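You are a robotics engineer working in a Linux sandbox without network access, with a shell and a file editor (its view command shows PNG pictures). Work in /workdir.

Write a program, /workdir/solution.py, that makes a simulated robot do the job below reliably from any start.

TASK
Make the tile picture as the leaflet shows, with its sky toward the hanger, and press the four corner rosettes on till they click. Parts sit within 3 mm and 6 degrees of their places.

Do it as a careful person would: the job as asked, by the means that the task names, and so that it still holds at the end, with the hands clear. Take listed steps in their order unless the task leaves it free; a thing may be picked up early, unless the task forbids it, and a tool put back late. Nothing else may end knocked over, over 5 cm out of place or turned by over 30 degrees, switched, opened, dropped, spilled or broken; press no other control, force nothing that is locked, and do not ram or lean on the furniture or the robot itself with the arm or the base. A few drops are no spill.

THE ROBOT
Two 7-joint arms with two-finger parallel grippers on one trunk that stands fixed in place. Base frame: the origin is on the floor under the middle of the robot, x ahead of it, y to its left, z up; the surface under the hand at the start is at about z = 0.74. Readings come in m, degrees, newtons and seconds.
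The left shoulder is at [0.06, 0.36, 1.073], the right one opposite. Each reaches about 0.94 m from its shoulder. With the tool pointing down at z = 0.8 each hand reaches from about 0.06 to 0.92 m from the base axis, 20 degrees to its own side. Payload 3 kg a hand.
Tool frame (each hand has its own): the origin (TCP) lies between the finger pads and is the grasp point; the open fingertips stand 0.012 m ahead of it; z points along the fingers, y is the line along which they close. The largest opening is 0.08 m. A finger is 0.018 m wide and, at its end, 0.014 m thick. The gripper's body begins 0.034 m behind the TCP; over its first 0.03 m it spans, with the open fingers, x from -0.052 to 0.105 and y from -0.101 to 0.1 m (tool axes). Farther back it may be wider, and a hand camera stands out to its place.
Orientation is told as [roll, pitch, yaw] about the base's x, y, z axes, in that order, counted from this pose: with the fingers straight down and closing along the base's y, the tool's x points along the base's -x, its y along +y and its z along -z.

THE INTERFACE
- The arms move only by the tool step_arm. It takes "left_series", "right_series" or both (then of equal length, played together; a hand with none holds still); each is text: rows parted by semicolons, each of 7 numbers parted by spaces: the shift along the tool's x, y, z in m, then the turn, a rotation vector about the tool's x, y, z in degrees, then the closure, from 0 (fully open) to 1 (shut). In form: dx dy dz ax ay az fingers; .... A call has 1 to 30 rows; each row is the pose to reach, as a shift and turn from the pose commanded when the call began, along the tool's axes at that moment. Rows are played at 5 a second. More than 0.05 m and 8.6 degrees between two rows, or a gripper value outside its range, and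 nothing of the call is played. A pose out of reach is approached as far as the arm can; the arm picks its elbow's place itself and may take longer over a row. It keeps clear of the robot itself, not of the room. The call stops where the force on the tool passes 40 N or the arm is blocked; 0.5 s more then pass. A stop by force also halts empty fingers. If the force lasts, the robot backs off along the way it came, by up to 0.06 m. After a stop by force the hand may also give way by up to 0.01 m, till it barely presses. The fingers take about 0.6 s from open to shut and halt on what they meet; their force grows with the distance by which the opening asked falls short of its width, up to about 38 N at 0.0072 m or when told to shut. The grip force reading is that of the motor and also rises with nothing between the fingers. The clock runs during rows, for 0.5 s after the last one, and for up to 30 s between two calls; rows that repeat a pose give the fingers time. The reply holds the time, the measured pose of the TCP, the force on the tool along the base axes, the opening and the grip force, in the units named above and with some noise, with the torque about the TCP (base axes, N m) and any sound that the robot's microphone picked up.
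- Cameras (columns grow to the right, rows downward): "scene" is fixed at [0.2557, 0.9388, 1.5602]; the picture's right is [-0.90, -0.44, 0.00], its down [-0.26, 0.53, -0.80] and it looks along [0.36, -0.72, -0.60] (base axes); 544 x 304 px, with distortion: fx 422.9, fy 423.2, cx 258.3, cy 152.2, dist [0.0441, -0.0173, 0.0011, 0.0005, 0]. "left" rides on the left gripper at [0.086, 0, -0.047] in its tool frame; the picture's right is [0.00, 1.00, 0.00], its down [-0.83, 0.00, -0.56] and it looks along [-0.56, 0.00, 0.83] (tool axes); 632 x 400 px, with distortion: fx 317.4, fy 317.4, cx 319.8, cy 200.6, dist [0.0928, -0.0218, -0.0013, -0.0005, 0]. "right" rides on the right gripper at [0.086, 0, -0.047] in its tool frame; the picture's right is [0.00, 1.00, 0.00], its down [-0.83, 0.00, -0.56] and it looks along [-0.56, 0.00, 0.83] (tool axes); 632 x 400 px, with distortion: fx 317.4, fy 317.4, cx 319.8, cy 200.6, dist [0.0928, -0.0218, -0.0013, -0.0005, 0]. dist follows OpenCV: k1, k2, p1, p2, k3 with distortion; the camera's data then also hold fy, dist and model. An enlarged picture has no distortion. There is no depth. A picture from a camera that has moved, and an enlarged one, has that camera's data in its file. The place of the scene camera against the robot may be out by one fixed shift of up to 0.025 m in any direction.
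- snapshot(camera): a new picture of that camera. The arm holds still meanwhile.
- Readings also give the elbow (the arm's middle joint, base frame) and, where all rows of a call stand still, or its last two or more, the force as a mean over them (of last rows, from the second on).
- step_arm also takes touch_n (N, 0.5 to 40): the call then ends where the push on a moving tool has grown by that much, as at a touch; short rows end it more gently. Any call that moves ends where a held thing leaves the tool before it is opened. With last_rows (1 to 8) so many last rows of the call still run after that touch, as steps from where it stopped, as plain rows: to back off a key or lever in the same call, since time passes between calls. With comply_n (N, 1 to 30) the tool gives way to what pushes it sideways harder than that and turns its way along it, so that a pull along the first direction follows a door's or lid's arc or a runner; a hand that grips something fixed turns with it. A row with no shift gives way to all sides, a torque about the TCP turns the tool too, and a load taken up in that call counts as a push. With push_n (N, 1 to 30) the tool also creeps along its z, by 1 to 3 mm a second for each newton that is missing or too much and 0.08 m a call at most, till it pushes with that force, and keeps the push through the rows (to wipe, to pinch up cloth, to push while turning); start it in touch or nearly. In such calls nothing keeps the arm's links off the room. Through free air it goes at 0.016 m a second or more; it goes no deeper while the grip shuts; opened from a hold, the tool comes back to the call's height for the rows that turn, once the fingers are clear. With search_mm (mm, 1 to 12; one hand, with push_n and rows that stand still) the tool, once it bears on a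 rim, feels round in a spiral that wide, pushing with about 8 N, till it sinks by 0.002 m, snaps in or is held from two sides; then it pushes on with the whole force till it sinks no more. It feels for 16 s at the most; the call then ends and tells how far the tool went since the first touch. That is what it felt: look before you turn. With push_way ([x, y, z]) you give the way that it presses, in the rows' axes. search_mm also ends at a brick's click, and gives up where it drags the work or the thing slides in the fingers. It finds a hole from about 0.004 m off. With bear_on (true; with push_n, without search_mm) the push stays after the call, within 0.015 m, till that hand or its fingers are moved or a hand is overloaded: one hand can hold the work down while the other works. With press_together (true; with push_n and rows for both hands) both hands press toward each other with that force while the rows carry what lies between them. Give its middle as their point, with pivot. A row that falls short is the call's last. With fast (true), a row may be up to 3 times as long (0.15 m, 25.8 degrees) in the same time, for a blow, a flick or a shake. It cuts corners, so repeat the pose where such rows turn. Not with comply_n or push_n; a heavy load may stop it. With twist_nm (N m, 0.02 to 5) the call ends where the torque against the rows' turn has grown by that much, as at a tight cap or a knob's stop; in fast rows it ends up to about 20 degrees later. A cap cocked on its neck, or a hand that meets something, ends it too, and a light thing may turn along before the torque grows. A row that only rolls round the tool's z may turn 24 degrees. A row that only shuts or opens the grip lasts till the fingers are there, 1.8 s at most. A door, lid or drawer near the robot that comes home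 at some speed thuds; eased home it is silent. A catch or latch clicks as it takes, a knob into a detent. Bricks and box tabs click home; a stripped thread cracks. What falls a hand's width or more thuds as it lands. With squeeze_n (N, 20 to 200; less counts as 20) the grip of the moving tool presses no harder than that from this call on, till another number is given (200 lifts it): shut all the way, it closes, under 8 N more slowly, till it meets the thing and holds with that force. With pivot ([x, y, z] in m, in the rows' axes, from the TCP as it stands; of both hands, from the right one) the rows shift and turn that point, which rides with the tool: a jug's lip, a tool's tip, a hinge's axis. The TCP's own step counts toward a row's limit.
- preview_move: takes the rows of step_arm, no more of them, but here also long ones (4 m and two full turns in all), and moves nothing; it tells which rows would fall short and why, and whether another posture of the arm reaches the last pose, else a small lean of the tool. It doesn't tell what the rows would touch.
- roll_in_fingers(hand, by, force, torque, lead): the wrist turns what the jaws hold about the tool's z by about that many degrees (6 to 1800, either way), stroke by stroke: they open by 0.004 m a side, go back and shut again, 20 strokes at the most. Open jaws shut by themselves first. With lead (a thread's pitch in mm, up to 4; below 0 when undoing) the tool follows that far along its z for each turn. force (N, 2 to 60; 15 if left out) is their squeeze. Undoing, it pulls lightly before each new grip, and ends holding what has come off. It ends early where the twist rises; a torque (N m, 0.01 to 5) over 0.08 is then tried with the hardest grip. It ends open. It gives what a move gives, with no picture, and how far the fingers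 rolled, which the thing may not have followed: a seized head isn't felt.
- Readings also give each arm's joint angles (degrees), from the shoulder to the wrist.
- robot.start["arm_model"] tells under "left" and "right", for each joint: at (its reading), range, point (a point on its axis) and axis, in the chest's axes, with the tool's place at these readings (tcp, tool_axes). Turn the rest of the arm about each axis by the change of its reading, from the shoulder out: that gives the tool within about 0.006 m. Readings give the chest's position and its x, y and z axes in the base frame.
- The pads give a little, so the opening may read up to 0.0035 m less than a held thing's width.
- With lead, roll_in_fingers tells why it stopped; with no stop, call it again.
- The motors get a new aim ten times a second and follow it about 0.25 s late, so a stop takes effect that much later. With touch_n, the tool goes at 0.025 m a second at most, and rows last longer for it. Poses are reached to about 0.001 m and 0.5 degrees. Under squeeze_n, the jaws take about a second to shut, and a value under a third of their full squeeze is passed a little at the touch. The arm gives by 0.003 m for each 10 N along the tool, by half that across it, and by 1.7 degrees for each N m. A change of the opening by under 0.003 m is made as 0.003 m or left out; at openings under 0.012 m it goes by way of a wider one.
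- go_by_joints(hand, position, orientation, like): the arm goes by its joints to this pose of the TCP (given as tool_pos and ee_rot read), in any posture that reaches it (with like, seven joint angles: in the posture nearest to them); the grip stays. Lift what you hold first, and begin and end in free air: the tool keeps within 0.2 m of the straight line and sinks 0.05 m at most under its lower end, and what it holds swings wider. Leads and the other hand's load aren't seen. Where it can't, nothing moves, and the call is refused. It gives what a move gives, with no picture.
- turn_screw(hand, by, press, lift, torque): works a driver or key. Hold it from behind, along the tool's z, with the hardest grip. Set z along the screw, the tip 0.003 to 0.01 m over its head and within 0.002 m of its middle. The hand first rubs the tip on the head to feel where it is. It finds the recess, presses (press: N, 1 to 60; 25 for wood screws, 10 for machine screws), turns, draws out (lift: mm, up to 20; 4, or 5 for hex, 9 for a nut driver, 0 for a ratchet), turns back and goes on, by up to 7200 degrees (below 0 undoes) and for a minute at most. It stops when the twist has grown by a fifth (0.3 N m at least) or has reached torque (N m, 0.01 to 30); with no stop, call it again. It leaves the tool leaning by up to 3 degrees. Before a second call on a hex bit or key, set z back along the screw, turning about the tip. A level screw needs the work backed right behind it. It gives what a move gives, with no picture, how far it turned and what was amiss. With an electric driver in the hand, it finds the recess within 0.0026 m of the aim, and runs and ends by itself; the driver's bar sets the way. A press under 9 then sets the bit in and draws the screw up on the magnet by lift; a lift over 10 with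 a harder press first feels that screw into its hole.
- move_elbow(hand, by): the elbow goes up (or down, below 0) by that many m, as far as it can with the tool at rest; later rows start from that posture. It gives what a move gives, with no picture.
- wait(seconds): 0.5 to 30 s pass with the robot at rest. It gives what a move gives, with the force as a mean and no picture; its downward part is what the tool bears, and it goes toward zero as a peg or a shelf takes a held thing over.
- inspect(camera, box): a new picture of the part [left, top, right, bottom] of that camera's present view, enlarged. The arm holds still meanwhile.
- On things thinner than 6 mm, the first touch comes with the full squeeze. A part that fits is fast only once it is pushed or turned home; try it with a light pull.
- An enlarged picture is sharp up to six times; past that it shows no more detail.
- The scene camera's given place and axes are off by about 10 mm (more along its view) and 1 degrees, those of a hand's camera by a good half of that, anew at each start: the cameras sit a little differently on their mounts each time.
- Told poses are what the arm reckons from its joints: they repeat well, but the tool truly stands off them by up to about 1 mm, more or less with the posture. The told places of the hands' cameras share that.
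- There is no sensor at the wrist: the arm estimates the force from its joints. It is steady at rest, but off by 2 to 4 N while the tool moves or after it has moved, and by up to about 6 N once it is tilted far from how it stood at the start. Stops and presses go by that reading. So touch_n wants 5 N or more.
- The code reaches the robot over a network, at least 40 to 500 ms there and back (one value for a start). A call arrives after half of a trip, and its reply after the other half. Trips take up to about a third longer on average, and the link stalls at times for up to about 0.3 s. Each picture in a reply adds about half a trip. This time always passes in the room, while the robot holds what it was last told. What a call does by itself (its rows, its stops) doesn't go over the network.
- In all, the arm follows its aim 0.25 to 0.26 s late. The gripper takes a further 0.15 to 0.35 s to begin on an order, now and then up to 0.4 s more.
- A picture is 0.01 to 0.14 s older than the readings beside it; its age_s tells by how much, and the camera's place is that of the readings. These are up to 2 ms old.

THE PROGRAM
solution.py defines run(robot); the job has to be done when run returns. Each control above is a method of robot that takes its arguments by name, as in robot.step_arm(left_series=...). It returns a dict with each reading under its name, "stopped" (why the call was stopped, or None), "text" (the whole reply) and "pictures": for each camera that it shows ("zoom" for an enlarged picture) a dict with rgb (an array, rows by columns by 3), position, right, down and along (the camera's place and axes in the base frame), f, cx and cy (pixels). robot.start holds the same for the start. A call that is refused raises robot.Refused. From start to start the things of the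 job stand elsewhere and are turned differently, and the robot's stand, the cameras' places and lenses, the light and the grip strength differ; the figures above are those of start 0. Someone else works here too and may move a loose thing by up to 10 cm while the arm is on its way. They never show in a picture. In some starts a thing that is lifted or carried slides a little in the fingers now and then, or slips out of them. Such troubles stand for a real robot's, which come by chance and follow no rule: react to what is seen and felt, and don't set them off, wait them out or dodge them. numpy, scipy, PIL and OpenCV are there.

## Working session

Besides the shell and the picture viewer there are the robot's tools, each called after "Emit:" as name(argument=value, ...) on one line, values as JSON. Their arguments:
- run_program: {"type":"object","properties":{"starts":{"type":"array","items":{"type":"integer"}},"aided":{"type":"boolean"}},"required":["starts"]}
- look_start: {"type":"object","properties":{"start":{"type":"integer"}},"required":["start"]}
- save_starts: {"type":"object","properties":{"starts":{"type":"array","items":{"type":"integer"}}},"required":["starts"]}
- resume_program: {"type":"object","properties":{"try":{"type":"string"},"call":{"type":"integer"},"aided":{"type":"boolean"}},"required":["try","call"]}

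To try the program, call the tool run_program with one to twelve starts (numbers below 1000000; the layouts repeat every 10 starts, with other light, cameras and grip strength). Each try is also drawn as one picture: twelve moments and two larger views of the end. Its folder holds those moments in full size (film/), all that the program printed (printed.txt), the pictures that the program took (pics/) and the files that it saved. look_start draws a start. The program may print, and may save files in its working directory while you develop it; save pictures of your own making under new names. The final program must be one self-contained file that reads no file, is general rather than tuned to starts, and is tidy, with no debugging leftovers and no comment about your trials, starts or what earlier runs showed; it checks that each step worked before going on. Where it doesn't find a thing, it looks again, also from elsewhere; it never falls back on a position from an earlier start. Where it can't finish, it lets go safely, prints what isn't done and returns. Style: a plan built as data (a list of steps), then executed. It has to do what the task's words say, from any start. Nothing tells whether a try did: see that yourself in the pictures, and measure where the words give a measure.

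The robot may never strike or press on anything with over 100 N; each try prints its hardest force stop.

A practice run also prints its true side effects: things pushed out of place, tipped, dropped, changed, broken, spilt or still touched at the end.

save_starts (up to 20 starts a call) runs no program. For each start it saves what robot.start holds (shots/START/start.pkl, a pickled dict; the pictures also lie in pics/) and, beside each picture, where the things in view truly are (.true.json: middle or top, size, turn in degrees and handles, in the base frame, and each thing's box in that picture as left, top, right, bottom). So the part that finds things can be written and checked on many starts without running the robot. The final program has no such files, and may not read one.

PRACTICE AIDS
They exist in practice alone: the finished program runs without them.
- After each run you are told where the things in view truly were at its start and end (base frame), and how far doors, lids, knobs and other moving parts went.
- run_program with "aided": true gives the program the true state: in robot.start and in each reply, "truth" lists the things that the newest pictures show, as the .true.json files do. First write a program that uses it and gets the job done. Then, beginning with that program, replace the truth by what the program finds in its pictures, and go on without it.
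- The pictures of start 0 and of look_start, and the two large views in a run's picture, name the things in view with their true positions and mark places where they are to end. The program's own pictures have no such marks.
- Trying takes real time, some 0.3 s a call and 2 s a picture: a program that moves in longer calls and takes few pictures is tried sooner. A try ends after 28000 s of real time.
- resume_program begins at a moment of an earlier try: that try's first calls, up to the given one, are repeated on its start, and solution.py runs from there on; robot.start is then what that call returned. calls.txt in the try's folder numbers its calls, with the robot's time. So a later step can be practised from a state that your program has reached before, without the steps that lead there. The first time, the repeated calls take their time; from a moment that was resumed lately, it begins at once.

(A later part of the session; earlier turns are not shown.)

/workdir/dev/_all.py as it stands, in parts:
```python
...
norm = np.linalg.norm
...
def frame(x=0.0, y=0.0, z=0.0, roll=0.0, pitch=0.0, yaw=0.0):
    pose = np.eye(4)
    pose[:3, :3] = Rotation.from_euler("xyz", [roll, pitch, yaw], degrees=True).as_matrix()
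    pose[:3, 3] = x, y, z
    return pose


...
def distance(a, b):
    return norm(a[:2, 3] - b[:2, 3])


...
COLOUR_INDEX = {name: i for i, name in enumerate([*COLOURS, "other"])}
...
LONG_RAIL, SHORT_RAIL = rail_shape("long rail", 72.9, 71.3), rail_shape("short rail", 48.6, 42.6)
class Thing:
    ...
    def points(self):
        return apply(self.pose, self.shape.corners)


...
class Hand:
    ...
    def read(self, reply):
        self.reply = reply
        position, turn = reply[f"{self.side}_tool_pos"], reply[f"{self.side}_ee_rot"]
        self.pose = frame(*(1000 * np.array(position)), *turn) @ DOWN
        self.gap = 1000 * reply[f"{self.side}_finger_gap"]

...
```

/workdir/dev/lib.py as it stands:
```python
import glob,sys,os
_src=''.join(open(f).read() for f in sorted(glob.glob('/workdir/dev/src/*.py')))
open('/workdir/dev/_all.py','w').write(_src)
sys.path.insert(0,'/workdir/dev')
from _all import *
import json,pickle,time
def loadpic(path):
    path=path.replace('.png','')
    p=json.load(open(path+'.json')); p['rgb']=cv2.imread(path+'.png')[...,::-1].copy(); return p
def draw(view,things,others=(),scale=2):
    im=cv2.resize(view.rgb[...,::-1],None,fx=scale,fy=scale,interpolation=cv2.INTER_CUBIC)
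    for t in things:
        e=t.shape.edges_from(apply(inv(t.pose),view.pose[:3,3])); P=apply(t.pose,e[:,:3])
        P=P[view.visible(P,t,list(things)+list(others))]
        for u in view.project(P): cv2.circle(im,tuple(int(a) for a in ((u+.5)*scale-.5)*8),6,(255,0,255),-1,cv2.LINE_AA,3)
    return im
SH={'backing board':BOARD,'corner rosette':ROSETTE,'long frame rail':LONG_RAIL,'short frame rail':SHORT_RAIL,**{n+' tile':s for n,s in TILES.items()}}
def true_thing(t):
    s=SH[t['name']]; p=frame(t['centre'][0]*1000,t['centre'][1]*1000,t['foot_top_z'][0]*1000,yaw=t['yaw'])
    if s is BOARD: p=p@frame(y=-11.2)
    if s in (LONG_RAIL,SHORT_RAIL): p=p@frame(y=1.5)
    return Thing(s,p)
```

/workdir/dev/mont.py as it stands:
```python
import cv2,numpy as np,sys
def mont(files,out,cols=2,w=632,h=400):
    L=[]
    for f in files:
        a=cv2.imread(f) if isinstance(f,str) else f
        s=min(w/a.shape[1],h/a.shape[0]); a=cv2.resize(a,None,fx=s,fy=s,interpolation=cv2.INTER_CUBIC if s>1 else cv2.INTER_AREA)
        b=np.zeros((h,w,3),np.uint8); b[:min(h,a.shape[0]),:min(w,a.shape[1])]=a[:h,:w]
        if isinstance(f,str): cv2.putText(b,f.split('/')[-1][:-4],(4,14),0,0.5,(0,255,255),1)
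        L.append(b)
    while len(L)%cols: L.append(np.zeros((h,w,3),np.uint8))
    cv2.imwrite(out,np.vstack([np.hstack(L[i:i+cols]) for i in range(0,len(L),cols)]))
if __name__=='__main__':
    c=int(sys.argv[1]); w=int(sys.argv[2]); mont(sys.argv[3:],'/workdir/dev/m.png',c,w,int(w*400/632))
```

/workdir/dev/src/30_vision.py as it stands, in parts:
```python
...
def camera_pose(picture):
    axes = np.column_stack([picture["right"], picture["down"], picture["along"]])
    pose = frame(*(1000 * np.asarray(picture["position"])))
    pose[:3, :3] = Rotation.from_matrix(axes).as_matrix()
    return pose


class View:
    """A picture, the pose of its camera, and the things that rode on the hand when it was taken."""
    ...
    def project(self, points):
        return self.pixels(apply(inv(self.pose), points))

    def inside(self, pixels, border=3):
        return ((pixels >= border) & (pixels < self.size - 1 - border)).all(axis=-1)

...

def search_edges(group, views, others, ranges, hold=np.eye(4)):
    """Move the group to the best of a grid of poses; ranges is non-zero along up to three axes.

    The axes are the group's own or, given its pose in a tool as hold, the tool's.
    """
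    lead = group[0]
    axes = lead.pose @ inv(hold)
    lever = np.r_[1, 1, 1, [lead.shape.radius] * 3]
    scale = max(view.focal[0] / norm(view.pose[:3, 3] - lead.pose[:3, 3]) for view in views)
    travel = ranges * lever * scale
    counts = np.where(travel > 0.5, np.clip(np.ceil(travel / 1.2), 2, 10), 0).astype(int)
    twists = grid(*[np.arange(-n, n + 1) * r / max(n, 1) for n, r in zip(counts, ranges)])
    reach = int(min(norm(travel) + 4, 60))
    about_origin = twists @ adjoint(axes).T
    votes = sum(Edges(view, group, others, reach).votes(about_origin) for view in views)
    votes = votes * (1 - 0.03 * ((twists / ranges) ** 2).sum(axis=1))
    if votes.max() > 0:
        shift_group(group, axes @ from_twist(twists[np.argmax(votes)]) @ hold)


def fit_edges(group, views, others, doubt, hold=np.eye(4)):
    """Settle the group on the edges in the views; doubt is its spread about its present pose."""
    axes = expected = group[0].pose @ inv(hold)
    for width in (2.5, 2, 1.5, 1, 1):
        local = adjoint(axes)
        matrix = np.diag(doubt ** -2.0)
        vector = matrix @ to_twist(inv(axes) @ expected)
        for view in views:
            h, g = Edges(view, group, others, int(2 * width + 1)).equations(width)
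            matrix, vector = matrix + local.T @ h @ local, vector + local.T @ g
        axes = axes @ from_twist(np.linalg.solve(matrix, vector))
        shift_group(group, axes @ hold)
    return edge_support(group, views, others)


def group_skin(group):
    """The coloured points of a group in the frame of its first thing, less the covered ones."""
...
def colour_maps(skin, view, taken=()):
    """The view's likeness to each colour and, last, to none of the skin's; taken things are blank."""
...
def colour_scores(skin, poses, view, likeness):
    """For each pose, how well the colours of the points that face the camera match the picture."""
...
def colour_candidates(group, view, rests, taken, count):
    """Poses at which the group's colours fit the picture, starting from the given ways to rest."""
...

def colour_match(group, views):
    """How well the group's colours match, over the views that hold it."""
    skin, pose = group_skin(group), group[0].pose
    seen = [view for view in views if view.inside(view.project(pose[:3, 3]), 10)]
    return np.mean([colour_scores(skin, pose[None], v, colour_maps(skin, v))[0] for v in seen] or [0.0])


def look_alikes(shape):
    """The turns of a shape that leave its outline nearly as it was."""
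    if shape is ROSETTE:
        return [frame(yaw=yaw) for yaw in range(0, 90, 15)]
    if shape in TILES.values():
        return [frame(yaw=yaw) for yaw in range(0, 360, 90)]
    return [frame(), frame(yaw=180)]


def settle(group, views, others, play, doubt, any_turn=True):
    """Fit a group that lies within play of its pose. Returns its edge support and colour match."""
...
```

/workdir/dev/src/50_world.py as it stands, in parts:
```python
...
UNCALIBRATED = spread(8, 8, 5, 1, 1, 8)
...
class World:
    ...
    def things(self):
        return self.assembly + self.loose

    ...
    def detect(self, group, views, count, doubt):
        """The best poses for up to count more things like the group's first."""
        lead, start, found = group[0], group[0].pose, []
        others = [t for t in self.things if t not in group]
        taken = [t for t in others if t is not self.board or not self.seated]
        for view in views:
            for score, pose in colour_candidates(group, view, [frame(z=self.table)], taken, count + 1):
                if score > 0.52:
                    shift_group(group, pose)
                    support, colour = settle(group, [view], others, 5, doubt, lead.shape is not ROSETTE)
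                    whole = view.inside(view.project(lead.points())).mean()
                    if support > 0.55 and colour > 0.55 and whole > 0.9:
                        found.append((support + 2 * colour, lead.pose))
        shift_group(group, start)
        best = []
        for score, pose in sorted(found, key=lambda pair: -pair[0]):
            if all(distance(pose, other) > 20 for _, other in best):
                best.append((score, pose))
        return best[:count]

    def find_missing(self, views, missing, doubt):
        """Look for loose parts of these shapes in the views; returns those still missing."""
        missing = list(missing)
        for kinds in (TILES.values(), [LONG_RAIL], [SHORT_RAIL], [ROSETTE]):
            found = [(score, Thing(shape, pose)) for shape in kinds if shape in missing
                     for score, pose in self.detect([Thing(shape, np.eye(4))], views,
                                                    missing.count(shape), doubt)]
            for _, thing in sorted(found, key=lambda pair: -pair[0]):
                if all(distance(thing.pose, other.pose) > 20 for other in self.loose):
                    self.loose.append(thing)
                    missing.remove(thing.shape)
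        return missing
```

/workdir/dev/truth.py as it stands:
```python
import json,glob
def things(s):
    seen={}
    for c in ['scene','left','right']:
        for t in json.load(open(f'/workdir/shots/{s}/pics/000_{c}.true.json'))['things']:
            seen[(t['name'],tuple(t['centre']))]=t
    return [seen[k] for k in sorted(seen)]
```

```bash
cd /workdir/dev; cp -r src src_v1; python3 - <<'E'
import re
def sub(f,a,b,n=1):
    s=open(f).read(); assert s.count(a)>=1,(f,a); s=s.replace(a,b) if n==0 else s.replace(a,b,n); open(f,'w').write(s)
V='src/30_vision.py'
sub(V,'''def search_edges(group''','''def pixels_per_mm(thing, views):
    return max(view.focal[0] / norm(view.pose[:3, 3] - thing.pose[:3, 3]) for view in views)


def search_edges(group''')
sub(V,'''    scale = max(view.focal[0] / norm(view.pose[:3, 3] - lead.pose[:3, 3]) for view in views)
    travel = ranges * lever * scale
''','''    travel = ranges * lever * pixels_per_mm(lead, views)
''')
sub(V,'''    for width in (2.5, 2, 1.5, 1, 1):
''','''    widest = np.clip(1.3 * pixels_per_mm(group[0], views), 2.5, 4)
    for width in (*np.geomspace(widest, 1, 5), 1):
''')
sub(V,'''def colour_match(group, views):
    """How well the group's colours match, over the views that hold it."""
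    skin, pose = group_skin(group), group[0].pose
    seen = [view for view in views if view.inside(view.project(pose[:3, 3]), 10)]
    return np.mean([colour_scores(skin, pose[None], v, colour_maps(skin, v))[0] for v in seen] or [0.0])
''','''def colour_match(group, views):
    """How well the group's colours match, over the views that hold it."""
    skin, pose = group_skin(group), group[0].pose
    seen = [view for view in views if view.inside(view.project(pose[:3, 3]), 10)]
    return np.mean([colour_scores(skin, pose[None], v, colour_maps(skin, v))[0] for v in seen] or [0.0])


def fills_its_length(rail, view):
    """Whether both ends of the rail are as brown as the rest, as those of a shorter one are not."""
    skin = rail.shape.skin[rail.shape.skin[:, 6] == COLOUR_INDEX["brown"]]
    along, maps = skin[:, 0] / skin[:, 0].max(), colour_maps(skin, view)
    *ends, middle = [colour_scores(skin[zone], rail.pose[None], view, maps)[0]
                     for zone in (along < -0.75, along > 0.75, abs(along) < 0.5)]
    return min(ends) > 0.4 * middle
''')
W='src/50_world.py'
sub(W,'taken, count + 1):','taken, count + 3):')
sub(W,'''                    whole = view.inside(view.project(lead.points())).mean()
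                    if support > 0.55 and colour > 0.55 and whole > 0.9:
''','''                    whole = view.inside(view.project(lead.points())).mean() > 0.9
                    if lead.shape is LONG_RAIL:
                        whole = whole and fills_its_length(lead, view)
                    if support > 0.55 and colour > 0.55 and whole:
''')
sub(W,'''            found = [(score, Thing(shape, pose)) for shape in kinds''','''            if SHORT_RAIL in kinds and LONG_RAIL in missing:
                continue    # a piece of a long rail would pass for a short one
            found = [(score, Thing(shape, pose)) for shape in kinds''')
E
cat > t1.py <<'E'
from show import *
from truth import things
G=[];B=[]
for s in range(0,30,1):
    st=pickle.load(open(f'../shots/{s}/start.pkl','rb'))
    T=[true_thing(t) for t in things(s) if t['name'] in SH]
    for h in ('left','right'):
        p=st['pictures'][h]; v=View(p,camera_pose(p))
        t=Thing(LONG_RAIL,np.eye(4))
        if not any(v.inside(v.project(x.pose[:3,3])) for x in T if x.shape in(LONG_RAIL,SHORT_RAIL)): continue
        for sc,pose in colour_candidates([t],v,[frame(z=740)],[],5):
            if sc<0.52: continue
            t.pose=pose; e,c=settle([t],[v],[],5,UNCALIBRATED)
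            if v.inside(v.project(t.points())).mean()<0.9 or e<0.55 or c<0.55: continue
            skin=t.shape.skin[t.shape.skin[:,6]==COLOUR_INDEX['brown']]; a=skin[:,0]/skin[:,0].max(); m=colour_maps(skin,v)
            z=[colour_scores(skin[k],t.pose[None],v,m)[0] for k in (a<-.75,a>.75,abs(a)<.5)]
            ok=any(x.shape is LONG_RAIL and distance(x.pose,t.pose)<14 for x in T)
            (G if ok else B).append((round(min(z[:2])/z[2],2),round(e,2),round(c,2),s))
print(len(G),np.array(sorted(G)[:8]).tolist()); print(len(B),np.array(sorted(B)[::-1][:8]).tolist())
E
export OMP_NUM_THREADS=1 OPENBLAS_NUM_THREADS=1; time python3 t1.py
```

```text
57 [[0.47, 0.67, 0.7200000286102295, 9.0], [0.48, 0.77, 0.6899999976158142, 9.0], [0.74, 0.77, 0.6399999856948853, 25.0], [0.76, 0.89, 0.800000011920929, 18.0], [0.76, 0.92, 0.7300000190734863, 19.0], [0.78, 0.9, 0.7699999809265137, 18.0], [0.78, 0.91, 0.7200000286102295, 28.0], [0.78, 0.96, 0.7799999713897705, 16.0]]
46 [[0.93, 0.6, 0.550000011920929, 29.0], [0.62, 0.56, 0.5799999833106995, 26.0], [0.46, 0.69, 0.5899999737739563, 3.0], [0.04, 0.62, 0.5799999833106995, 9.0], [0.03, 0.64, 0.5899999737739563, 28.0], [0.03, 0.62, 0.5600000023841858, 23.0], [0.03, 0.59, 0.5899999737739563, 1.0], [0.03, 0.58, 0.5899999737739563, 27.0]]
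real	0m53.668s
user	0m52.597s
sys	0m0.795s
```

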